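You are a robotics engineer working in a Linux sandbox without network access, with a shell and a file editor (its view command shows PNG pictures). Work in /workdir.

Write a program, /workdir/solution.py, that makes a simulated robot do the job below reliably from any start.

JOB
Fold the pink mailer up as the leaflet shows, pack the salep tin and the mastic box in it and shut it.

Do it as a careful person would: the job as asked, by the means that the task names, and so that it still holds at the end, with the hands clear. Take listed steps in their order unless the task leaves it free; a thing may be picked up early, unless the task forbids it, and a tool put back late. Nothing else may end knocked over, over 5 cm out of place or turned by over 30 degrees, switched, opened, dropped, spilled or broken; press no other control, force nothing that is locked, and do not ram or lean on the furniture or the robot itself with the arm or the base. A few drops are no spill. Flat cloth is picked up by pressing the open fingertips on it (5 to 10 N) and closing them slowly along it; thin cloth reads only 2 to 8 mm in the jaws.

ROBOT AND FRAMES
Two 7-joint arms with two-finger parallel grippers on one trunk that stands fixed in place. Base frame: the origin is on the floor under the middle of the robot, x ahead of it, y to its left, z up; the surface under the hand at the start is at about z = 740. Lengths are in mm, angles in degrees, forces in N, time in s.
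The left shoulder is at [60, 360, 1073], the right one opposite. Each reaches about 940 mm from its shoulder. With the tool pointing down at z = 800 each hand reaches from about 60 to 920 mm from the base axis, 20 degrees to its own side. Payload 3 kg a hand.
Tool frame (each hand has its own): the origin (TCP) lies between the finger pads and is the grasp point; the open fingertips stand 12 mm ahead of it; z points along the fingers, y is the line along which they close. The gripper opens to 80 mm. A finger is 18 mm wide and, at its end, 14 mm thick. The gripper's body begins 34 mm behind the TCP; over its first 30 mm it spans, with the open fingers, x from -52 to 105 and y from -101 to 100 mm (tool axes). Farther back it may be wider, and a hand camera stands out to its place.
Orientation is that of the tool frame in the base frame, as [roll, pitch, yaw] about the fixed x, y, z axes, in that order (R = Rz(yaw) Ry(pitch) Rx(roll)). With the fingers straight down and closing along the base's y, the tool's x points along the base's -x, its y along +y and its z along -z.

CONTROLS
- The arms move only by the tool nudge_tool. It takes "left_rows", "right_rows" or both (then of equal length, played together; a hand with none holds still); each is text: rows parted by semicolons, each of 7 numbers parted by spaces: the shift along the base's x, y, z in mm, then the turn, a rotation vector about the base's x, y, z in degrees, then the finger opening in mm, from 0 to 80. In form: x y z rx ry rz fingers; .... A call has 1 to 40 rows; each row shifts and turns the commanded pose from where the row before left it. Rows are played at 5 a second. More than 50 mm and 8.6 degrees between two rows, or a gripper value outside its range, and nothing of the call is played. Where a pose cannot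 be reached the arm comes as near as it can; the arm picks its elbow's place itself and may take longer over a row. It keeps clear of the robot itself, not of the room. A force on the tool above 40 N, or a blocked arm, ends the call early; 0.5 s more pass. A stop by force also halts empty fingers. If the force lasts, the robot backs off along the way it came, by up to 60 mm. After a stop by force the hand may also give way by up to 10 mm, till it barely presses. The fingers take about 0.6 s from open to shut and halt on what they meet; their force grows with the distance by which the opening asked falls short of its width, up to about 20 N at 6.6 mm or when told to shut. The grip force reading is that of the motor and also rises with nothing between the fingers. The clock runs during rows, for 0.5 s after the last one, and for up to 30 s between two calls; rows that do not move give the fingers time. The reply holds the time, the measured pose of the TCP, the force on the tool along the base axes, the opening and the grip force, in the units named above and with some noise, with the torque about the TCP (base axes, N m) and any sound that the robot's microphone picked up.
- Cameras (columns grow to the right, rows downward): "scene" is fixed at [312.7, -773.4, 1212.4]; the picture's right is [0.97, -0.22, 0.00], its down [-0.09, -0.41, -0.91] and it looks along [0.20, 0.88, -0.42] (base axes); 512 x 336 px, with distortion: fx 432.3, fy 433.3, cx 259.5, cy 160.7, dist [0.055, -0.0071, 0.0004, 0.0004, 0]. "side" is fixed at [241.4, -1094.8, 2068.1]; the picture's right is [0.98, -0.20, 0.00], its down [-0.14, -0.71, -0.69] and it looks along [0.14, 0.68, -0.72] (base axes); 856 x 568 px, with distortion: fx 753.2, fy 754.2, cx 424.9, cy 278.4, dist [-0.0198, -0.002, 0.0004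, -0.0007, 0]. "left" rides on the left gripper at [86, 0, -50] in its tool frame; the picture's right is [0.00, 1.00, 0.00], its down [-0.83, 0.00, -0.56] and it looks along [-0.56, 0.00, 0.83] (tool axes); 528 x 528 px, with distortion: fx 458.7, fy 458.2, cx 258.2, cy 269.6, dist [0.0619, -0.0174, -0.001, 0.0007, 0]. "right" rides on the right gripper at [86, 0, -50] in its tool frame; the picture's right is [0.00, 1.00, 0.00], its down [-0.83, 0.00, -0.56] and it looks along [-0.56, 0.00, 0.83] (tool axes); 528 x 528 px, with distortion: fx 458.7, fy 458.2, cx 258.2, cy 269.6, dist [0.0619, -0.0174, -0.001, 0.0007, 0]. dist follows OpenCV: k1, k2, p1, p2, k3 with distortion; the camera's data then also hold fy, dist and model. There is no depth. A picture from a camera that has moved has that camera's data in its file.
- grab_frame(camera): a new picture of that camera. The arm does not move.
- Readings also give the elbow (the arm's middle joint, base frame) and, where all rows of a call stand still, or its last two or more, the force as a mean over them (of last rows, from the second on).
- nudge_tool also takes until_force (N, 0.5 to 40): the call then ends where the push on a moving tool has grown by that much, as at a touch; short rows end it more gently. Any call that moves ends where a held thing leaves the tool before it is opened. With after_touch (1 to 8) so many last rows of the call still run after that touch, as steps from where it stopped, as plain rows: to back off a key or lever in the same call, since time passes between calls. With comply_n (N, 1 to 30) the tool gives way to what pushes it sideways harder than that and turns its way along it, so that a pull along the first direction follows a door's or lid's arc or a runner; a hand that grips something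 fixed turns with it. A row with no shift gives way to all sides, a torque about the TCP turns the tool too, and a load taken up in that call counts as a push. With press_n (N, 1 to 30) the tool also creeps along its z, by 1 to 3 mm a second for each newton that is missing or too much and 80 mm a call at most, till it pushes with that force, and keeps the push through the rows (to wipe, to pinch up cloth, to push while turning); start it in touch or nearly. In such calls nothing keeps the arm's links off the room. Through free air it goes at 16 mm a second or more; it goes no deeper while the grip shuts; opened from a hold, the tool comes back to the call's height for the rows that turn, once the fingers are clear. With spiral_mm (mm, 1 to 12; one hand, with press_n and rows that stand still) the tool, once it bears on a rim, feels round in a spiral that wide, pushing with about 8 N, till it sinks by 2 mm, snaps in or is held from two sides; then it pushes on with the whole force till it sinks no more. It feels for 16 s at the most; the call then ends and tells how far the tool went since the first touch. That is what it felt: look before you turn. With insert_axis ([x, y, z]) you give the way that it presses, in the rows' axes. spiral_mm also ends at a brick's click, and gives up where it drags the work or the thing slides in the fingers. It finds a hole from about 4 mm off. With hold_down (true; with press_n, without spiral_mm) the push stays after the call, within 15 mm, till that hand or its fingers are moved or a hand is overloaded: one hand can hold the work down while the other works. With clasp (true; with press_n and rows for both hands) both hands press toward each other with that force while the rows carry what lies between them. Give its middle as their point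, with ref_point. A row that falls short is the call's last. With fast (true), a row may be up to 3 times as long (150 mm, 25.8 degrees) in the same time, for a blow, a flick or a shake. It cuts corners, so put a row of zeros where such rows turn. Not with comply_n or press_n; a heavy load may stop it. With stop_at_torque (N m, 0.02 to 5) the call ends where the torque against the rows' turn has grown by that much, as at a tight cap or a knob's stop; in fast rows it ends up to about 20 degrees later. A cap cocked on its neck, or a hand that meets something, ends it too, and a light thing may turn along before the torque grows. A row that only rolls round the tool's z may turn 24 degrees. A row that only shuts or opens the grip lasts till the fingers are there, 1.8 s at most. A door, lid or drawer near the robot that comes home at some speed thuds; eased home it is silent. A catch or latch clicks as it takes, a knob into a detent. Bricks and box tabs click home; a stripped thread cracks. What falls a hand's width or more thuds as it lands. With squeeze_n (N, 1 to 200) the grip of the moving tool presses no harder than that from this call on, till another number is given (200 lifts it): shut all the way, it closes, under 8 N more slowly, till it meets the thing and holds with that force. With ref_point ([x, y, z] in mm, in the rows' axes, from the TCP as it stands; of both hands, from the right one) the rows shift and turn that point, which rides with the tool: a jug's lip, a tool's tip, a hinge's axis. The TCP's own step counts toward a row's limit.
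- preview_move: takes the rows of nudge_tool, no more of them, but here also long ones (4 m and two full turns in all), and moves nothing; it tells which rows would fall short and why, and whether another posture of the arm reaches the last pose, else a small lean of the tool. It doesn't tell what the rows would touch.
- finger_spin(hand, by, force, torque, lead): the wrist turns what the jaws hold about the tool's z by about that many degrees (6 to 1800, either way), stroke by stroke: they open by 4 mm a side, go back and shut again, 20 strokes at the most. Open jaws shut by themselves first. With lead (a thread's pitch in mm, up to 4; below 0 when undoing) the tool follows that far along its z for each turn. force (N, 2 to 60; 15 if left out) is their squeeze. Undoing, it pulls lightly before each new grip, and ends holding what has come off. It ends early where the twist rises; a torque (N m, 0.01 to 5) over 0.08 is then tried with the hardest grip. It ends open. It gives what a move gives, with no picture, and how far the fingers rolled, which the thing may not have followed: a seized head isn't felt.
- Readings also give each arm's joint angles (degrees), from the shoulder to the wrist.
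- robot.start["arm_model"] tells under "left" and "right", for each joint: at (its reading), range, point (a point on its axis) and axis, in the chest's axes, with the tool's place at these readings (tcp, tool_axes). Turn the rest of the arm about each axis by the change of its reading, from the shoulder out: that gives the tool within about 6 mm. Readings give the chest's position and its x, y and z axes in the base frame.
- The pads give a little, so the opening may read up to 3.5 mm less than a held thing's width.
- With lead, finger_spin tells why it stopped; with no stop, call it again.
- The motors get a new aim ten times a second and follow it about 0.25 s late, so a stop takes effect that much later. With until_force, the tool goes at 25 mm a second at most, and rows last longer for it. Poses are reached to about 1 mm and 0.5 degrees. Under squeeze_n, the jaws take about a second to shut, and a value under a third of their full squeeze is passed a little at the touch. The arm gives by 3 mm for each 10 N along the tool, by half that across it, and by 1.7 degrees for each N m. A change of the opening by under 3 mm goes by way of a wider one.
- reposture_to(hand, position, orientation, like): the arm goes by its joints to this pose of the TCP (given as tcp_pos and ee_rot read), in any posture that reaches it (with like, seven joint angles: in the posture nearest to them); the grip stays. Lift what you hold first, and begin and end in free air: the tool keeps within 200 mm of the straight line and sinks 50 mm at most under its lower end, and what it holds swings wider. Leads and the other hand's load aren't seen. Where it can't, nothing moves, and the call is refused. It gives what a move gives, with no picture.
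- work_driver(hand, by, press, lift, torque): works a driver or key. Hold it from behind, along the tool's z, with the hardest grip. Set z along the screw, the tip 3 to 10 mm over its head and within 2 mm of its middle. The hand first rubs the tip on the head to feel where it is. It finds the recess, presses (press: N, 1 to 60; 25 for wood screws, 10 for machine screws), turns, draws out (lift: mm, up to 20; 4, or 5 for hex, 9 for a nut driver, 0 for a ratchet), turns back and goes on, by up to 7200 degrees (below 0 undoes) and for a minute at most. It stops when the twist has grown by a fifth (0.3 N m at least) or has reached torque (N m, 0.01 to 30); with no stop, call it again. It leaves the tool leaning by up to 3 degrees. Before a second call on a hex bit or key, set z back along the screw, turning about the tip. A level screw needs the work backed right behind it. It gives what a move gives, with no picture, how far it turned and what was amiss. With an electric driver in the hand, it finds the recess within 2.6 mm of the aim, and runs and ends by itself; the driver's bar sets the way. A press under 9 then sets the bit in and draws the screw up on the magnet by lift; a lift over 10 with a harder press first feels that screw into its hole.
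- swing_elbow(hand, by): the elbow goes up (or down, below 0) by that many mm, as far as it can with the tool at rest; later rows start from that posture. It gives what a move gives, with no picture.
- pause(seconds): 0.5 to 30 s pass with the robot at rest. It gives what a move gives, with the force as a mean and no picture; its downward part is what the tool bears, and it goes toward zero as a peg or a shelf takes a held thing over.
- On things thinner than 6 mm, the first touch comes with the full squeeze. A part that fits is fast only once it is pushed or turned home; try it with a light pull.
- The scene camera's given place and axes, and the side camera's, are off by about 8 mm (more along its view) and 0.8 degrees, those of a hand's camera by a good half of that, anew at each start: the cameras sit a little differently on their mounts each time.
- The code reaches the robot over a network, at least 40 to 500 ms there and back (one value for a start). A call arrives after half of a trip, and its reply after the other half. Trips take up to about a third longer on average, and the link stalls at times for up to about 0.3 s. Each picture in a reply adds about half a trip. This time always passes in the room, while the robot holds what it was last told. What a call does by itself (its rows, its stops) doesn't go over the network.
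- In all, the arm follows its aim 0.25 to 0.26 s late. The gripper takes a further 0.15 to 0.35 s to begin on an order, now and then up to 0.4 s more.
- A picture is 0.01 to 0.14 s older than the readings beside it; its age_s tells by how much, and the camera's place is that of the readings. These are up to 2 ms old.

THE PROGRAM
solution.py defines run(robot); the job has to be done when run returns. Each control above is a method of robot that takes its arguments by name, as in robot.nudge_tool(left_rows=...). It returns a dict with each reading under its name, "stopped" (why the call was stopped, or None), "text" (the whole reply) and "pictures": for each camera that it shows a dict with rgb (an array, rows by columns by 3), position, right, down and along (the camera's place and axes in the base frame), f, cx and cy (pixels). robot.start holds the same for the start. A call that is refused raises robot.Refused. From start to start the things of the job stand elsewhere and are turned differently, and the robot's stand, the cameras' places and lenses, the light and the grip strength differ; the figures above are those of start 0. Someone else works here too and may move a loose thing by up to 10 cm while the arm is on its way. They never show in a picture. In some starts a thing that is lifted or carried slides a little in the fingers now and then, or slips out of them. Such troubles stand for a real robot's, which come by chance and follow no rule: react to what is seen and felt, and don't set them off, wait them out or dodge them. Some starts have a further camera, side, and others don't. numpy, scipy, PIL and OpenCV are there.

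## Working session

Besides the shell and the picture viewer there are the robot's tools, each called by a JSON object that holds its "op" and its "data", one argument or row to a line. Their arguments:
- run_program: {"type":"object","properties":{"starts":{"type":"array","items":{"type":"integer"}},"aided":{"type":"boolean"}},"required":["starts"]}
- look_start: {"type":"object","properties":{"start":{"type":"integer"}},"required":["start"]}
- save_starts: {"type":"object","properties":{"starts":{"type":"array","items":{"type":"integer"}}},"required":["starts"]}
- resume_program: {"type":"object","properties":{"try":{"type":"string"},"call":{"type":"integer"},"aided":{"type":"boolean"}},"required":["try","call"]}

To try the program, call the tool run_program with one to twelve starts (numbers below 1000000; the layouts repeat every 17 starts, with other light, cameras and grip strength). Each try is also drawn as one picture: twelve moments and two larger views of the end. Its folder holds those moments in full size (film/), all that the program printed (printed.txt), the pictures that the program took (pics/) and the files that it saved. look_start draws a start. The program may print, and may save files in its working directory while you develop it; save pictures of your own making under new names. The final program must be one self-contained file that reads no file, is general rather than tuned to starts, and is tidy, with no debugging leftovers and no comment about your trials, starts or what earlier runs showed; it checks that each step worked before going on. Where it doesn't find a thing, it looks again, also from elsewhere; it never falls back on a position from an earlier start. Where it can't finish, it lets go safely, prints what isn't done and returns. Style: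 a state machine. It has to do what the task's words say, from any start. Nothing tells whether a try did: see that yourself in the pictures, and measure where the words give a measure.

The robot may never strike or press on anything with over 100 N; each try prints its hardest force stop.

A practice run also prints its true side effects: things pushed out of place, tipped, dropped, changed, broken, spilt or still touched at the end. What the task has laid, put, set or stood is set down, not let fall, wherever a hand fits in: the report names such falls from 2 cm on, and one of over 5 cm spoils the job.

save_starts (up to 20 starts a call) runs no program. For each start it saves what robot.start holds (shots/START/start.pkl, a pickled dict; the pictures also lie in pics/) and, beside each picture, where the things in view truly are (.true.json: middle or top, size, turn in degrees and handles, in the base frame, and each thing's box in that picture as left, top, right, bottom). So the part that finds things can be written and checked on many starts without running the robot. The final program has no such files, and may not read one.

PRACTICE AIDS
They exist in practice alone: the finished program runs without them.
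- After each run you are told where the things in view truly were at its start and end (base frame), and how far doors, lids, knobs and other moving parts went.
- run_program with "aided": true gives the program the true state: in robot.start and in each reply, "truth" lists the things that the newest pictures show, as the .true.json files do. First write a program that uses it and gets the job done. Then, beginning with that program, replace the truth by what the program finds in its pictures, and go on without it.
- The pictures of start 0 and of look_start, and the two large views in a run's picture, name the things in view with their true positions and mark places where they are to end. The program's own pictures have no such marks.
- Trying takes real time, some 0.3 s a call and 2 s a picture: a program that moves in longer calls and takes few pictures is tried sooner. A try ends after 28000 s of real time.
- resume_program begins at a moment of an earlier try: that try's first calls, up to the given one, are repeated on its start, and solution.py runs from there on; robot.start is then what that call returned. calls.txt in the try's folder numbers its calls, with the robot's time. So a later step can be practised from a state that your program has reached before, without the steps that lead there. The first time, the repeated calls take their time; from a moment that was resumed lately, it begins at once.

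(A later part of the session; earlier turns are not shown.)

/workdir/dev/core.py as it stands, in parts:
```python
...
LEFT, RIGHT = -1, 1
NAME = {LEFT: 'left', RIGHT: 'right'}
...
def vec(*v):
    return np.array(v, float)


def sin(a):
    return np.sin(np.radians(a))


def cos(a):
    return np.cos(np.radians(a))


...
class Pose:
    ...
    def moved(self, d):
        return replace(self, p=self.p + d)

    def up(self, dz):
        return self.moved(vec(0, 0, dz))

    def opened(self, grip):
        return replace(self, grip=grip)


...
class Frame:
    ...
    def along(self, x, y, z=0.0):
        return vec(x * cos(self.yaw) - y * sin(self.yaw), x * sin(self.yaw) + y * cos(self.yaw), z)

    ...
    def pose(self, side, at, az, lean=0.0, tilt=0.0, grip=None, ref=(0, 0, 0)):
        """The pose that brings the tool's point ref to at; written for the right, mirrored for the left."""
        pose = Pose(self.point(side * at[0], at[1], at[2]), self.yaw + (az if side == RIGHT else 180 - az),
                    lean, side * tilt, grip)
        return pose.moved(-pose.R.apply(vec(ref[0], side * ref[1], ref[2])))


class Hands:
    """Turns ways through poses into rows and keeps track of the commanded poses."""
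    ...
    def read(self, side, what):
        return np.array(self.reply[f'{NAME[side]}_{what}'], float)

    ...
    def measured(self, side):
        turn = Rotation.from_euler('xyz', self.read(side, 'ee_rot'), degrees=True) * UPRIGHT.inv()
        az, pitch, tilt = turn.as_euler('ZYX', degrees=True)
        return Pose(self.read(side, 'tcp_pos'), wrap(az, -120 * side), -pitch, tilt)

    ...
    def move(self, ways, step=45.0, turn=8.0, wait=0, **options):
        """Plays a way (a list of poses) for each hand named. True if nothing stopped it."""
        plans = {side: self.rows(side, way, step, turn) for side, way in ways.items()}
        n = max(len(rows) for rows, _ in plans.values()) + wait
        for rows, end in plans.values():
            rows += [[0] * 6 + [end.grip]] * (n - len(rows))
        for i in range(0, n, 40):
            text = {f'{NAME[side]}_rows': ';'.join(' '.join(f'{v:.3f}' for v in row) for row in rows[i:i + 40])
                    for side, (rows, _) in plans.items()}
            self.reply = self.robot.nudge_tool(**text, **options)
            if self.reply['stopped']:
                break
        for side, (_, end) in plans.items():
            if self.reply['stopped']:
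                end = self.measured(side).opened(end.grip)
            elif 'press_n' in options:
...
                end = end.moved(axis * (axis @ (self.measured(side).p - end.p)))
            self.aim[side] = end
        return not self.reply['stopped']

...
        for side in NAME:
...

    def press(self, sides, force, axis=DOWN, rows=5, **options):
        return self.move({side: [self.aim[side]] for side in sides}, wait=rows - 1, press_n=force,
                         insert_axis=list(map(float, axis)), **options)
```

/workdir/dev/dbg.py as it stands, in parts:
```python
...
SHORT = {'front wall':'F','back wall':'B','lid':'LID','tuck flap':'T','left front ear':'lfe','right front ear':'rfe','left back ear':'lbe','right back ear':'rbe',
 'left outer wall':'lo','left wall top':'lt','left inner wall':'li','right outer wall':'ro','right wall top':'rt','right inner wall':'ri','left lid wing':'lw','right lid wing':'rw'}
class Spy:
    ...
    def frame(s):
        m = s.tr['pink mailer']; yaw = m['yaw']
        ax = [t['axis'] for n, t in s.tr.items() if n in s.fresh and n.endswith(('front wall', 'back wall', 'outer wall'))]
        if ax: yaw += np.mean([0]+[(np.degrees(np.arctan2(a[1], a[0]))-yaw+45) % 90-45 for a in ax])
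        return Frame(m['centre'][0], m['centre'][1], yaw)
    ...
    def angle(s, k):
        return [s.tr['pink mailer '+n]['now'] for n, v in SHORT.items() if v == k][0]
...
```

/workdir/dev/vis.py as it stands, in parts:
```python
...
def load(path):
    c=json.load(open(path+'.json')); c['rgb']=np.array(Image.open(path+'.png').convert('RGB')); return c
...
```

```bash
cd /workdir && cat dry.py && cat dev/model.py && cat dev/vis.py && cat b.sh m.py
```

```text
"""dry.py START [yaw x y]: plays solution.py on a kinematic stand-in and reports clearances."""
import sys, pickle, json, runpy, copy; sys.path.insert(0,'dev')
from model import *
EDGES=[240,380,450,305,300,354,293,293,390,300,293,307,248,280,430,353,396]
class Refused(Exception): pass
class Fake:
    Refused=Refused
    def __init__(s,n):
        s.start=pickle.load(open('shots/%d/start.pkl'%n,'rb')); s.edge=EDGES[n]; s.t=0; s.ang={}
        s.truth=[t for t in json.load(open('shots/%d/pics/000_side.true.json'%n))['things'] if t['name'] in('pink mailer','salep tin','mastic box')]
        s.start['truth']=s.truth
        s.P={h:[np.array(s.start[h+'_tcp_pos'],float),Rot.from_euler('xyz',s.start[h+'_ee_rot'],degrees=True),s.start[h+'_opening']] for h in ARMS}
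        s.q={h:np.radians(s.start[h+'_joint angles']) for h in ARMS}
    def expect(s,F,ang):
        m=[t for t in s.truth if t['name']=='pink mailer'][0]
        if F is not None: m['centre']=[F.x,F.y,741]; m['yaw']=F.yaw
        s.ang.update(ang)
    def reply(s,txt=''):
        r=dict(clock=s.t,stopped=None,text=txt,truth=s.truth,pictures=s.start['pictures'])
        for h,(p,R,g) in s.P.items():
            r.update({h+'_tcp_pos':p.tolist(),h+'_ee_rot':R.as_euler('xyz',degrees=True).tolist(),h+'_opening':g,h+'_force':[0,0,0],h+'_grip_force':0,h+'_joint angles':np.degrees(s.q[h]).tolist()})
        return r
    def grab_frame(s,camera): return s.reply()
    def pause(s,seconds): s.t+=seconds; return s.reply()
    def nudge_tool(s,**kw):
        rows={h:np.array([[float(v) for v in r.split()] for r in kw[h+'_rows'].split(';')]) for h in ARMS if h+'_rows' in kw}
        n=len(next(iter(rows.values()))); assert n<=40; worst={}
        def note(k,v,txt):
            if k not in worst or v<worst[k][0]: worst[k]=(v,txt)
        m=[t for t in s.truth if t['name']=='pink mailer'][0]; o=np.array([*m['centre'][:2],740.]); Q=Rot.from_euler('z',m['yaw'],degrees=True)
        for i in range(n):
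            for h,R in rows.items():
                assert np.linalg.norm(R[i,:3])<=50.01 and np.linalg.norm(R[i,3:6])<=8.6 and 0<=R[i,6]<=80, R[i]
                s.P[h]=[s.P[h][0]+R[i,:3],Rot.from_rotvec(R[i,3:6],degrees=True)*s.P[h][1],R[i,6]]
            if i%3 and i<n-1: continue
            H={h:Hand(h,*s.P[h],s.q[h]) for h in ARMS}
            for h in H: s.q[h]=H[h].q
            d=hand_gap(H['left'],H['right'])
            if d[0]<30: note('gap',d[0],'GAP %.0f %s/%s@%d'%(*d,i))
            for h in rows:
                a=H[h]; mg=np.degrees(np.minimum(a.q-ARMS[h].rng[:,0],ARMS[h].rng[:,1]-a.q))
                if a.ep>1 or a.er>.5: note(h+'u',-a.ep,'UNREACH %s %.0f %.0f@%d'%(h[0],a.ep,a.er,i))
                if mg.min()<10: note(h+'j',mg.min(),'%s.j%d=%.0f@%d'%(h[0],mg.argmin()+1,np.degrees(a.q[mg.argmin()]),i))
                lo=a.lowest(s.edge)
                if lo[0]<10: note(h+'t',lo[0],'%s.%s-table %.0f@%d'%(h[0],lo[1],lo[0],i))
                for k,(R,t) in fold(s.ang).items():
                    for part,d in a.part_dist(o+Q.apply(_PTS[k]@R.T+t)).items():
                        if part not in('tip','shank') and d-1.5<5: note(h+k,d,'%s.%s-%s %.0f@%d'%(h[0],part,k,d-1.5,i))
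        s.t+=n*.2+.8
        return s.reply('; '.join(v[1] for v in worst.values()))
from model import _PTS
runpy.run_path('solution.py')['run'](Fake(int(sys.argv[1])))
"""Offline model: arm kinematics, hand shape, mailer panels, clearances, drawing."""
import numpy as np, pickle, cv2
from scipy.spatial.transform import Rotation as Rot
AM = pickle.load(open('/workdir/shots/0/start.pkl','rb'))['arm_model']
def rodr(a, t):
    K = np.array([[0,-a[2],a[1]],[a[2],0,-a[0]],[-a[1],a[0],0]]); return np.eye(3)+np.sin(t)*K+(1-np.cos(t))*K@K
class Arm:
    def __init__(s, h):
        m = AM[h]; s.at = np.radians(m['at']); s.rng = np.radians(m['range']); s.P = np.array(m['point'])+[0,0,1073]
        s.ax = np.array(m['axis']); s.ax /= np.linalg.norm(s.ax,axis=1)[:,None]
        s.tcp = np.array(m['tcp'])+[0,0,1073]; s.R0 = np.array(m['tool_axes']).T
        s.nom = np.radians([0,0,0,125,0,55,0.]); s.h = h
    def fk(s, q):
        R = np.eye(3); t = np.zeros(3); P = []; X = []
        for i in range(7):
            P.append(R@s.P[i]+t); X.append(R@s.ax[i])
            Ri = rodr(s.ax[i], q[i]-s.at[i]); t = t+R@(s.P[i]-Ri@s.P[i]); R = R@Ri
        return R@s.tcp+t, R@s.R0, np.array(P), np.array(X)
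    def ik(s, p, R, q=None, it=60):
        q = s.at.copy() if q is None else q.copy()
        for k in range(it):
            p0, R0, P, X = s.fk(q)
            e = np.r_[(p-p0)/300, Rot.from_matrix(R@R0.T).as_rotvec()]
            J = np.vstack([np.cross(X, p0-P).T/300, X.T]); n = np.linalg.norm(e)
            if n > 0.3: e *= 0.3/n
            Ji = J.T@np.linalg.inv(J@J.T+1e-4*np.eye(6))
            pull = (s.nom-q)*np.array([.2,0,1,0,.15,0,0])*(0.25 if k < it-8 else 0)
            dq = Ji@e+(np.eye(7)-Ji@J)@pull
            q = np.clip(q+dq, s.rng[:,0], s.rng[:,1])
            if n < 1e-4 and np.abs(dq).max() < 3e-3: break
        p0, R0, P, X = s.fk(q)
        return q, np.linalg.norm(p-p0), np.degrees(Rot.from_matrix(R@R0.T).magnitude())
ARMS = {h: Arm(h) for h in ('left','right')}
def boxes(g):
    B = [('slab',(0,0,-67),(20,102,33)), ('block',(-42,0,-62.5),(12,20,18.5)), ('cam',(90,0,-64),(16,14,16)), ('stick',(50,0,-85),(30,5,14)), ('bump',(0,0,-128),(22,95,22))]
    for s in (1,-1):
        B += [('tip',(0,s*(g/2+7),2.7),(9,7,9.7)), ('shank',(0,s*(g/2+13),-14),(10,7,7)), ('shank',(0,s*(g/2+17),-27),(10.5,10,7))]
    return B
def box_pts(c, h, d=6):
    ax = [np.linspace(-h[i],h[i],max(2,int(2*h[i]/d)+1)) for i in range(3)]
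    G = np.stack(np.meshgrid(*ax,indexing='ij'),-1).reshape(-1,3)
    return G[(np.abs(np.abs(G)-h)<1e-6).any(1)]+c
def box_sdf(P, c, h):
    d = np.abs(P-c)-h; return np.linalg.norm(np.maximum(d,0),axis=1)+np.minimum(d.max(1),0)
def seg_sdf(P, a, b, r):
    t = np.clip((P-a)@(b-a)/max((b-a)@(b-a),1e-9),0,1); return np.linalg.norm(P-a-t[:,None]*(b-a),axis=1)-r
class Hand:
    def __init__(s, h, p, R, g, q=None):
        s.h, s.p, s.R, s.g = h, np.array(p,float), R.as_matrix(), g
        s.q, s.ep, s.er = ARMS[h].ik(s.p, s.R, q); _,_,P,X = ARMS[h].fk(s.q)
        T = lambda v: s.R@np.array(v,float)+s.p
        s.caps = [('l7',T([0,0,-145]),T([0,0,-250]),46), ('l6',P[5]-X[5]*25,P[5]+X[5]*25,58), ('l6',P[5],T([0,0,-207]),50), ('fore',P[3],P[5],62), ('upper',P[0],P[3],70)]
        s.B = boxes(g)
    def sdf(s, P):
        L = (P-s.p)@s.R
        D = [box_sdf(L,np.array(c),np.array(h)) for n,c,h in s.B]+[seg_sdf(P,a,b,r) for n,a,b,r in s.caps]
        D = np.array(D); i,j = np.unravel_index(D.argmin(),D.shape); return D[i,j], ([b[0] for b in s.B]+[c[0] for c in s.caps])[i], j
    def part_dist(s, P):
        L = (P-s.p)@s.R; out = {}
        for n,c,h in s.B: out[n] = min(out.get(n,1e9), box_sdf(L,np.array(c),np.array(h)).min())
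        for n,a,b,r in s.caps: out[n] = min(out.get(n,1e9), seg_sdf(P,a,b,r).min())
        return out
    def lowest(s, edge=0):
        T = lambda P: np.minimum(box_sdf(P,np.array([edge+500,0,700]),np.array([500,900,40])), box_sdf(P,np.array([0,0,700]),np.array([165,900,40]))).min()
        out = [(T(box_pts(np.array(c),np.array(h),8)@s.R.T+s.p),n) for n,c,h in s.B if n not in ('tip','shank')]+[(T(np.linspace(a,b,8))-r,n) for n,a,b,r in s.caps]
        return min(out)
def hand_gap(a, b):
    best = (1e9,)
    for u,v in ((a,b),(b,a)):
        for n,c,h in u.B:
            d,m,_ = v.sdf(box_pts(np.array(c),np.array(h),10)@u.R.T+u.p); best = min(best,(d,u.h[0]+'.'+n,v.h[0]+'.'+m))
        for n,p,q,r in u.caps:
            d,m,_ = v.sdf(np.linspace(p,q,20)); best = min(best,(d-r,u.h[0]+'.'+n,v.h[0]+'.'+m))
    return best
# panels: name -> (parent, hinge point, hinge axis, polygon) in the flat blank's frame
def panels():
    P = {'base': (None,None,None,[(-88.3,-56.6),(88.3,-56.6),(88.3,56.6),(-88.3,56.6)]),
         'F': ('base',(0,-56.6),(-1,0),[(-85,-56.6),(85,-56.6),(85,-114.2),(-85,-114.2)]),
         'B': ('base',(0,56.6),(1,0),[(-85,56.6),(85,56.6),(85,114.4),(-85,114.4)]),
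         'LID': ('B',(0,114.4),(1,0),[(-77,114.4),(77,114.4),(77,224.2),(-77,224.2)]),
         'T': ('LID',(0,224.2),(1,0),[(-72.3,224.2),(72.3,224.2),(72.3,254),(66,269),(50,275.5),(-50,275.5),(-66,269),(-72.3,254)])}
    for k,s in (('l',-1),('r',1)):
        m = lambda pts,t=1: [(s*x,t*y) for x,y in pts]
        ear = [(85,58.7),(134,58.7),(137,62),(137,96),(113,110),(85,112)]
        P[k+'fe'] = ('F',(s*85,0),(0,-s),m(ear,-1)); P[k+'be'] = ('B',(s*85,0),(0,-s),m(ear))
        P[k+'o'] = ('base',(s*88.3,0),(0,-s),m([(88.3,-57.5),(146.4,-57.5),(146.4,57.5),(88.3,57.5)]))
        P[k+'t'] = (k+'o',(s*146.4,0),(0,-s),m([(146.4,-53.5),(153.1,-53.3),(153.1,53.3),(146.4,53.5)]))
        P[k+'i'] = (k+'t',(s*153.1,0),(0,-s),m([(153.1,-53.3),(208.5,-50.3),(208.5,50.3),(153.1,53.3)]))
        P[k+'w'] = ('LID',(s*77,0),(0,-s),m([(77,117.5),(92,122),(110,139),(125.8,164),(125.8,201),(77,217)]))
    return P
PAN = panels()
def fold(ang):
    T = {}
    for n,(par,pt,ax,poly) in PAN.items():
        if par is None: T[n] = (np.eye(3),np.array([0,0,1.5])); continue
        R,t = T[par]; Ri = rodr(np.array([*ax,0.]),np.radians(ang.get(n,0))); c = np.array([*pt,0.])
        T[n] = (R@Ri, t+R@(c-Ri@c))
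    return T
_PTS = {}
for n,v in PAN.items():
    poly = np.array(v[3],np.float32); lo,hi = poly.min(0),poly.max(0)
    g = [(x,y) for x in np.arange(lo[0],hi[0],5) for y in np.arange(lo[1],hi[1],5) if cv2.pointPolygonTest(poly,(float(x),float(y)),False)>=0]
    for a,b in zip(poly,np.roll(poly,-1,0)): g += list(np.linspace(a,b,int(np.linalg.norm(a-b)/3)+2))
    _PTS[n] = np.c_[np.array(g),np.zeros(len(g))]
class Scene:
    def __init__(s, o=(520,0,740), yaw=-90, edge=0):
        s.edge = edge
        s.o = np.array(o,float); s.Q = Rot.from_euler('z',yaw,degrees=True); s.q = {'left':None,'right':None}
    def check(s, ang, hands, tag='', lim=12, draw=None):
        T = fold(ang); H = {}
        for h,(p,R,g) in hands.items():
            H[h] = Hand(h, s.o+s.Q.apply(np.array(p,float)), s.Q*R, g, s.q[h]); s.q[h] = H[h].q
        out = tag
        if len(H) == 2: d = hand_gap(H['left'],H['right']); out += ' gap %.0f %s/%s' % d
        for h,a in H.items():
            out += ' | %s' % h[0]
            mg = np.degrees(np.minimum(a.q-ARMS[h].rng[:,0],ARMS[h].rng[:,1]-a.q))
            if a.ep > 1 or a.er > .5: out += ' UNREACH %.0f %.0f' % (a.ep,a.er)
            if mg.min() < 15: out += ' j%d@%.0f' % (mg.argmin()+1, np.degrees(a.q[mg.argmin()]))
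            lo = a.lowest(s.edge)
            if lo[0] < lim: out += ' table:%s %.0f' % (lo[1],lo[0])
            for n,(R,t) in T.items():
                for part,d in a.part_dist(s.o+s.Q.apply(_PTS[n]@R.T+t)).items():
                    if d-1.5 < (lim if part not in ('tip','shank') else 3): out += ' %s-%s %.0f' % (part,n,d-1.5)
        print(out); s.last = (T,H)
        if draw is not None: draw.append(s.draw(tag))
        return H
    def draw(s, tag='', views=((1,0,0,0,0,1),(0,1,0,0,0,1),(1,0,0,0,1,0)), sc=0.8):
        T,H = s.last; ims = []
        for v in views:
            im = np.full((340,440,3),255,np.uint8); M = np.array(v,float).reshape(2,3); c0 = np.array([220,320 if v[5] else 200])
            px = lambda P: np.round(c0+(np.atleast_2d(P)@M.T)*[sc,-sc]).astype(np.int32)
            L = lambda P: s.Q.inv().apply(P-s.o)
            if v[5]: cv2.line(im,(0,320),(440,320),(150,150,150))
            for h,a in H.items():
                col = (0,120,255) if h=='left' else (0,150,0)
                for n,c,hh in a.B: cv2.polylines(im,[cv2.convexHull(px(L(box_pts(np.array(c),np.array(hh),500)@a.R.T+a.p)))],True,col)
                for n,p,q,r in a.caps[:4]:
                    u = np.linspace(0,6.28,20); C = np.c_[np.cos(u),np.sin(u)]*r*sc
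                    cv2.polylines(im,[cv2.convexHull(np.vstack([px(L(p))+C,px(L(q))+C]).astype(np.int32))],True,tuple(int(x*.4+150) for x in col))
            for n,(R,t) in T.items(): cv2.polylines(im,[px(np.c_[np.array(PAN[n][3]),np.zeros(len(PAN[n][3]))]@R.T+t)],True,(220,0,80))
            cv2.putText(im,tag,(4,14),0,.45,(0,0,0)); ims.append(im)
        return np.hstack(ims)
import numpy as np, json, cv2
from PIL import Image
def load(path):
    c=json.load(open(path+'.json')); c['rgb']=np.array(Image.open(path+'.png').convert('RGB')); return c
def project(c,P):
    P=np.asarray(P,float)-np.array(c['position'])
    z=P@np.array(c['along']); x=P@np.array(c['right'])/z; y=P@np.array(c['down'])/z
    k1,k2,p1,p2,k3=c.get('dist',[0]*5); r2=x*x+y*y; d=1+k1*r2+k2*r2*r2+k3*r2**3
    xd=x*d+2*p1*x*y+p2*(r2+2*x*x); yd=y*d+p1*(r2+2*y*y)+2*p2*x*y
    return np.stack([c['f']*xd+c['cx'],c.get('fy',c['f'])*yd+c['cy']],-1)
def rectify(c,o,yaw,xr,yr,s,z):
    xs=np.arange(xr[0],xr[1],1/s); ys=np.arange(yr[1],yr[0],-1/s)
    X,Y=np.meshgrid(xs,ys); a=np.radians(yaw)
    P=np.stack([o[0]+X*np.cos(a)-Y*np.sin(a),o[1]+X*np.sin(a)+Y*np.cos(a),np.full_like(X,z)],-1)
    uv=project(c,P).astype(np.float32)
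    return cv2.remap(c['rgb'],uv[...,0],uv[...,1],cv2.INTER_CUBIC)
#!/bin/bash
cd /workdir; cat dev/core.py dev/dbg.py "$@" > solution.py; python3 -m py_compile solution.py
import sys,glob
from PIL import Image
# montage: m.py rundir [cols] [size] [first] [last]
d=sys.argv[1]; cols=int(sys.argv[2]) if len(sys.argv)>2 else 3; sz=int(sys.argv[3]) if len(sys.argv)>3 else 500
fs=[f for f in sorted(glob.glob(glob.glob('runs/'+d+'*')[0]+'/pics/*.png')) if not f.split('/')[-1].startswith('000_')]
a=int(sys.argv[4]) if len(sys.argv)>4 else 0; b=int(sys.argv[5]) if len(sys.argv)>5 else len(fs)
fs=fs[a:b]; print([f.split('/')[-1] for f in fs])
ims=[Image.open(f).convert('RGB') for f in fs]
ims=[i.resize((sz,int(sz*i.size[1]/i.size[0])),Image.LANCZOS) for i in ims]
h=max(i.size[1] for i in ims)
W=Image.new('RGB',(sz*cols,h*((len(ims)+cols-1)//cols)))
for k,i in enumerate(ims): W.paste(i,((k%cols)*sz,(k//cols)*h))
W.save('pics/m.png')
```

View /workdir/start0/pics/000_side.png

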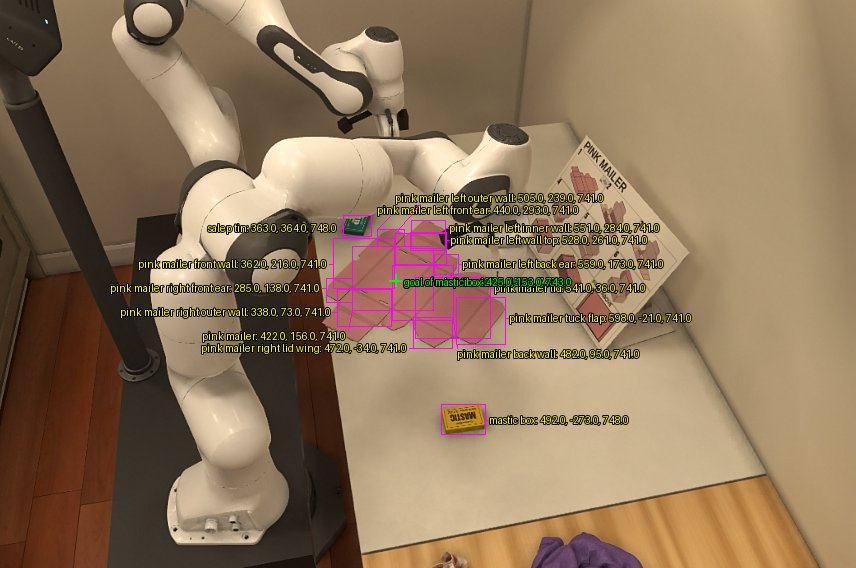

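```bash
cd /workdir && python3 - <<'E'
s=open('dev/core.py').read()
s=s.replace("""            elif 'press_n' in options:
                axis = vec(*options['insert_axis'])
""","""            elif 'press_n' in options:
                axis = vec(*options['insert_axis']) if 'insert_axis' in options else self.aim[LEFT].p - self.aim[RIGHT].p
                axis = axis / np.linalg.norm(axis)
""")
s=s.replace("""    def press(self""","""    def sync(self):
        for side in NAME:
            self.aim[side] = self.measured(side).opened(self.aim[side].grip)

    def press(self""")
open('dev/core.py','w').write(s)
E
cat > dev/s2.py <<'E'
INNER = (-9, 0, 12.4)
def both(H, F, pts, **kw):
    return H.move({s: [F.pose(s, p, 0, 1.0, grip=0, ref=INNER) for p in pts] for s in NAME}, **kw)

def clasp_up(H, spy, y, half, crease, force, rows, top=40):
    F = spy.frame(); r = half-crease
    both(H, F, [(half+7, y, 110)])
    H.sync()
    both(H, F, [(half+7, y, 25)], wait=1)
    both(H, F, [(half+7, y, 4)], step=6)
    H.press(NAME, 2, rows=5)
    H.move({s: [H.aim[s].up(0.5)] for s in NAME})
    spy.tag = ' clasp %d' % force
    H.move({s: [H.aim[s]] for s in NAME}, wait=7, press_n=force, clasp=True)
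    H.move({s: [H.aim[s].up(r*sin(top))] for s in NAME}, step=r*sin(top)/rows, press_n=force, clasp=True)
    H.move({s: [H.aim[s].moved(F.along(s*35, 0, 0))] for s in NAME}, step=10)
    H.sync()

def overfold(H, spy, y, half, crease, key, tests):
    F = spy.frame(); r = half-crease
    a = spy.angle(key)
    if a < 8 and type(spy.robot).__name__ != 'Fake': return
    both(H, F, [(half+10, y, 30), (half+10, y, 3)], step=8)
    way = [(crease+r*cos(t)+1, y, max(3, min(28, r*sin(t)-10))) for t in np.arange(a, 61, 10)]
    both(H, F, way, step=8)
    for th, w in tests:
        F = spy.frame()
        spy.tag = ' to %d' % th
        both(H, F, [(crease+26.5/np.tan(np.radians(th))+1.5/sin(th), y, 28)], step=8, wait=w)
        both(H, F, [(half+3, y, 28)], step=12)
    H.move({s: [H.aim[s]] for s in NAME}, wait=25)

def run(robot):
    spy = Spy(robot); H = Hands(spy)
    k = int(np.argmin([abs(spy.frame().y-v) for v in (81, -149, 213)]))
    f = (15, 22, 10)[k]
    clasp_up(H, spy, 182.5, 125.8, 77, f, 5)
    overfold(H, spy, 182.5, 125.8, 77, 'rw', [(70, 0), (90, 0), (110, 0), (130, 0), (130, 35)])
    H.move({s: [H.aim[s].up(90)] for s in NAME})
    clasp_up(H, spy, -80, 137, 85, f*0.6, 5)
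    H.move({s: [H.aim[s].up(90)] for s in NAME})
    clasp_up(H, spy, 0, 208.5, 88.3, f*0.5, 10)
    H.move({s: [H.aim[s].up(90)] for s in NAME})
E
./b.sh dev/s2.py && python3 dry.py 16 | cut -c1-220 | grep -E "GAP|UNREACH|\.j[0-9]|table" ; for s in 12 13; do python3 dry.py $s | cut -c1-220 | grep -E "GAP|UNREACH|\.j[0-9]|table"; done
```

```text
Traceback (most recent call last):
  File "/workdir/dry.py", line 52, in <module>
    runpy.run_path('solution.py')['run'](Fake(int(sys.argv[1])))
    ~~~~~~~~~~~~~~~~~~~~~~~~~~~~~~~~~~~~^^^^^^^^^^^^^^^^^^^^^^^^
  File "solution.py", line 221, in run
    overfold(H, spy, 182.5, 125.8, 77, 'rw', [(70, 0), (90, 0), (110, 0), (130, 0), (130, 35)])
    ~~~~~~~~^^^^^^^^^^^^^^^^^^^^^^^^^^^^^^^^^^^^^^^^^^^^^^^^^^^^^^^^^^^^^^^^^^^^^^^^^^^^^^^^^^^
  File "solution.py", line 204, in overfold
    a = spy.angle(key)
  File "solution.py", line 166, in angle
    return [s.tr['pink mailer '+n]['now'] for n, v in SHORT.items() if v == k][0]
            ~~~~^^^^^^^^^^^^^^^^^^
KeyError: 'pink mailer right lid wing'
Traceback (most recent call last):
  File "/workdir/dry.py", line 52, in <module>
    runpy.run_path('solution.py')['run'](Fake(int(sys.argv[1])))
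    ~~~~~~~~~~~~~~~~~~~~~~~~~~~~~~~~~~~~^^^^^^^^^^^^^^^^^^^^^^^^
  File "solution.py", line 221, in run
    overfold(H, spy, 182.5, 125.8, 77, 'rw', [(70, 0), (90, 0), (110, 0), (130, 0), (130, 35)])
    ~~~~~~~~^^^^^^^^^^^^^^^^^^^^^^^^^^^^^^^^^^^^^^^^^^^^^^^^^^^^^^^^^^^^^^^^^^^^^^^^^^^^^^^^^^^
  File "solution.py", line 204, in overfold
    a = spy.angle(key)
  File "solution.py", line 166, in angle
    return [s.tr['pink mailer '+n]['now'] for n, v in SHORT.items() if v == k][0]
            ~~~~^^^^^^^^^^^^^^^^^^
KeyError: 'pink mailer right lid wing'
Traceback (most recent call last):
  File "/workdir/dry.py", line 52, in <module>
    runpy.run_path('solution.py')['run'](Fake(int(sys.argv[1])))
    ~~~~~~~~~~~~~~~~~~~~~~~~~~~~~~~~~~~~^^^^^^^^^^^^^^^^^^^^^^^^
  File "solution.py", line 221, in run
    overfold(H, spy, 182.5, 125.8, 77, 'rw', [(70, 0), (90, 0), (110, 0), (130, 0), (130, 35)])
    ~~~~~~~~^^^^^^^^^^^^^^^^^^^^^^^^^^^^^^^^^^^^^^^^^^^^^^^^^^^^^^^^^^^^^^^^^^^^^^^^^^^^^^^^^^^
  File "solution.py", line 204, in overfold
    a = spy.angle(key)
  File "solution.py", line 166, in angle
    return [s.tr['pink mailer '+n]['now'] for n, v in SHORT.items() if v == k][0]
            ~~~~^^^^^^^^^^^^^^^^^^
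KeyError: 'pink mailer right lid wing'
```

```bash
cd /workdir && python3 - <<'E'
s=open('dev/dbg.py').read()
s=s.replace("""return [s.tr['pink mailer '+n]['now'] for n, v in SHORT.items() if v == k][0]""","""return [s.tr.get('pink mailer '+n, {'now': 20})['now'] for n, v in SHORT.items() if v == k][0]""")
open('dev/dbg.py','w').write(s)
import json
for n in (16,12,13):
  for c in ('side','scene'):
    try: t=json.load(open('shots/%d/pics/000_%s.true.json'%(n,c)))
    except Exception as e: continue
    print(n,c,[x['name'].replace('pink mailer ','') for x in t['things']])
E
./b.sh dev/s2.py; for s in 16 12 13; do echo $s; python3 dry.py $s | cut -c1-220 | grep -E "GAP|UNREACH|\.j[0-9]|table"; done; tail -5 runs/023_start5/printed.txt | cut -c1-250
```

```text
16 side ['pink mailer', 'salep tin', 'inside', 'mastic box', 'left inner wall', 'right inner wall', 'left wall top', 'right wall top', 'right front ear', 'left outer wall', 'right outer wall', 'left front ear', 'left back ear', 'right back ear', 'left lid wing', 'front wall']
16 scene ['pink mailer', 'salep tin', 'inside', 'mastic box', 'left inner wall', 'right inner wall', 'left wall top', 'right wall top', 'right front ear', 'left outer wall', 'right outer wall', 'left front ear', 'left back ear', 'right back ear', 'left lid wing', 'front wall']
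12 side ['pink mailer', 'salep tin', 'inside', 'mastic box', 'right wall top', 'right inner wall', 'right outer wall', 'right front ear', 'right back ear', 'front wall', 'back wall', 'right lid wing', 'lid', 'left lid wing', 'left front ear', 'left back ear']
12 scene ['pink mailer', 'salep tin', 'inside', 'mastic box', 'right wall top', 'right inner wall', 'right outer wall', 'right front ear', 'right back ear', 'front wall', 'back wall', 'right lid wing', 'lid', 'left lid wing', 'left front ear', 'left back ear']
13 side ['pink mailer', 'salep tin', 'inside', 'mastic box', 'right inner wall', 'left front ear', 'right wall top', 'front wall', 'right outer wall', 'right front ear', 'left outer wall', 'left wall top', 'left inner wall', 'right back ear', 'left back ear', 'back wall']
13 scene ['pink mailer', 'salep tin', 'inside', 'mastic box', 'right inner wall', 'left front ear', 'right wall top', 'front wall', 'right outer wall', 'right front ear', 'left outer wall', 'left wall top', 'left inner wall', 'right back ear', 'left back ear', 'back wall']
16
#17 both:186 to 130 t=34 L[-65.5 182.5 40.6] f[-0.0 0.0 0.0] g0 R[65.5 182.5 40.6] f[-0.0 0.0 0.0] g0 |  | m [585, 81, 741] y-91 t0 GAP 20 l.block/r.block@9
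#19 both:186 to 130 t=45 L[-65.5 182.5 40.6] f[-0.0 0.0 0.0] g0 R[65.5 182.5 40.6] f[-0.0 0.0 0.0] g0 |  | m [585, 81, 741] y-91 t0 GAP 20 l.block/r.block@9
#20 both:186 t=47 L[-65.5 182.5 40.6] f[-0.0 0.0 0.0] g0 R[65.5 182.5 40.6] f[-0.0 0.0 0.0] g0 |  | m [585, 81, 741] y-91 t0 GAP 20 l.block/r.block@3
12
#17 both:186 to 130 t=34 L[-65.5 182.5 40.6] f[-0.0 0.0 0.0] g0 R[65.5 182.5 40.6] f[-0.0 0.0 0.0] g0 |  | m [462, -149, 741] y-94 t0 GAP 20 l.block/r.block@9
#19 both:186 to 130 t=45 L[-65.5 182.5 40.6] f[-0.0 0.0 0.0] g0 R[65.5 182.5 40.6] f[-0.0 0.0 0.0] g0 |  | m [462, -149, 741] y-94 t0 GAP 20 l.block/r.block@9
#20 both:186 t=47 L[-65.5 182.5 40.6] f[-0.0 0.0 0.0] g0 R[65.5 182.5 40.6] f[-0.0 0.0 0.0] g0 |  | m [462, -149, 741] y-94 t0 GAP 20 l.block/r.block@0
#24 both:186 t=58 L[-152.8 -80.0 122.6] f[-0.0 0.0 0.0] g0 R[152.8 -80.0 122.6] f[-0.0 0.0 0.0] g0 |  | m [462, -149, 741] y-94 t0 r.j4=171@5
#25 both:186 t=59 L[-152.8 -80.0 37.6] f[-0.0 0.0 0.0] g0 R[152.8 -80.0 37.6] f[-0.0 0.0 0.0] g0 |  | m [462, -149, 741] y-94 t0 r.j4=170@0
#26 both:186 t=61 L[-152.8 -80.0 16.6] f[-0.0 0.0 0.0] g0 R[152.8 -80.0 16.6] f[-0.0 0.0 0.0] g0 |  | m [462, -149, 741] y-94 t0 r.j4=167@0
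#27 clasp_up:194 t=63 L[-152.8 -80.0 16.6] f[-0.0 0.0 0.0] g0 R[152.8 -80.0 16.6] f[-0.0 0.0 0.0] g0 |  | m [462, -149, 741] y-94 t0 r.j4=166@4
#28 clasp_up:195 t=64 L[-152.8 -80.0 17.1] f[-0.0 0.0 0.0] g0 R[152.8 -80.0 17.1] f[-0.0 0.0 0.0] g0 |  | m [462, -149, 741] y-94 t0 r.j4=166@0
#29 clasp_up:197 clasp 13 t=66 L[-152.8 -80.0 17.1] f[-0.0 0.0 0.0] g0 R[152.8 -80.0 17.1] f[-0.0 0.0 0.0] g0 |  | m [462, -149, 741] y-94 t0 r.j4=166@7
#30 clasp_up:198 t=68 L[-152.8 -80.0 50.5] f[-0.0 0.0 0.0] g0 R[152.8 -80.0 50.5] f[-0.0 0.0 0.0] g0 |  | m [462, -149, 741] y-94 t0 r.j4=169@4
#31 clasp_up:199 t=70 L[-187.8 -80.0 50.5] f[-0.0 0.0 0.0] g0 R[187.8 -80.0 50.5] f[-0.0 0.0 0.0] g0 |  | m [462, -149, 741] y-94 t0 r.j4=170@3
#32 run:224 t=71 L[-187.8 -80.0 140.5] f[-0.0 0.0 0.0] g0 R[187.8 -80.0 140.5] f[-0.0 0.0 0.0] g0 |  | m [462, -149, 741] y-94 t0 r.j4=172@1
#33 both:186 t=72 L[-224.3 0.0 122.6] f[-0.0 0.0 0.0] g0 R[224.3 0.0 122.6] f[-0.0 0.0 0.0] g0 |  | m [462, -149, 741] y-94 t0 r.j4=166@0
13
#10 both:186 t=20 L[-111.2 182.5 40.6] f[-0.0 0.0 0.0] g0 R[111.2 182.5 40.6] f[-0.0 0.0 0.0] g0 |  | m [570, 213, 741] y-97 t0 UNREACH r 8 0@8
#11 both:186 to 70 t=21 L[-97.0 182.5 40.6] f[-0.0 0.0 0.0] g0 R[97.0 182.5 40.6] f[-0.0 0.0 0.0] g0 |  | m [570, 213, 741] y-97 t0 UNREACH r 63 0@0; r.j2=89@1
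#12 both:186 t=23 L[-137.6 182.5 40.6] f[-0.0 0.0 0.0] g0 R[137.6 182.5 40.6] f[-0.0 0.0 0.0] g0 |  | m [570, 213, 741] y-97 t0 UNREACH r 86 14@0; r.j4=9@3
#13 both:186 to 90 t=25 L[-87.3 182.5 40.6] f[-0.0 0.0 0.0] g0 R[87.3 182.5 40.6] f[-0.0 0.0 0.0] g0 |  | m [570, 213, 741] y-97 t0 r.j4=12@3; UNREACH r 27 0@6
#14 both:186 t=27 L[-137.6 182.5 40.6] f[-0.0 0.0 0.0] g0 R[137.6 182.5 40.6] f[-0.0 0.0 0.0] g0 |  | m [570, 213, 741] y-97 t0 UNREACH r 71 6@0; r.j4=6@0
#15 both:186 to 110 t=29 L[-77.7 182.5 40.6] f[-0.0 0.0 0.0] g0 R[77.7 182.5 40.6] f[-0.0 0.0 0.0] g0 |  | m [570, 213, 741] y-97 t0 r.j4=13@6; UNREACH r 442 1@7
#16 both:186 t=31 L[-137.6 182.5 40.6] f[-0.0 0.0 0.0] g0 R[137.6 182.5 40.6] f[-0.0 0.0 0.0] g0 |  | m [570, 213, 741] y-97 t0 UNREACH r 189 40@0; r.j4=9@4
#17 both:186 to 130 t=34 L[-65.5 182.5 40.6] f[-0.0 0.0 0.0] g0 R[65.5 182.5 40.6] f[-0.0 0.0 0.0] g0 |  | m [570, 213, 741] y-97 t0 r.j2=99@9; UNREACH r 385 103@9; GAP 20 r.block/l.block@9
#18 both:186 t=36 L[-137.6 182.5 40.6] f[-0.0 0.0 0.0] g0 R[137.6 182.5 40.6] f[-0.0 0.0 0.0] g0 |  | m [570, 213, 741] y-97 t0 UNREACH r 371 99@0; r.j2=99@0
#19 both:186 to 130 t=45 L[-65.5 182.5 40.6] f[-0.0 0.0 0.0] g0 R[65.5 182.5 40.6] f[-0.0 0.0 0.0] g0 |  | m [570, 213, 741] y-97 t0 UNREACH r 350 89@9; GAP 20 l.block/r.block@9
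#20 both:186 t=47 L[-65.5 182.5 40.6] f[-0.0 0.0 0.0] g0 R[65.5 182.5 40.6] f[-0.0 0.0 0.0] g0 |  | m [570, 213, 741] y-97 t0 GAP 20 l.block/r.block@0; UNREACH r 350 89@3
#21 both:186 t=49 L[-137.6 182.5 40.6] f[-0.0 0.0 0.0] g0 R[137.6 182.5 40.6] f[-0.0 0.0 0.0] g0 |  | m [570, 213, 741] y-97 t0 UNREACH r 338 85@0
#19 front_wall:225 to 120 t=43 R[56.9 -69.0 44.1] f[-0.0 0.8 0.2] g0 | F=8 | m [480, -2, 741] y-92 t0 
#20 front_wall:226 t=44 R[53.5 -107.1 49.6] f[-0.3 -0.0 -0.1] g0 | F=8 | m [480, -2, 741] y-92 t0 
#21 front_wall:225 to 130 t=46 R[56.4 -61.9 40.1] f[-0.7 -0.5 0.9] g0 | F=8 | m [480, -2, 741] y-92 t0 
#22 front_wall:226 t=48 R[53.8 -98.6 51.7] f[-0.1 -0.7 -0.1] g0 | F=8 | m [480, -2, 741] y-92 t0 
#23 front_wall:227 t=53 R[53.9 -98.4 51.7] f[0.9 -0.7 0.7] g0 | F=8 | m [480, -2, 741] y-92 t0 
```

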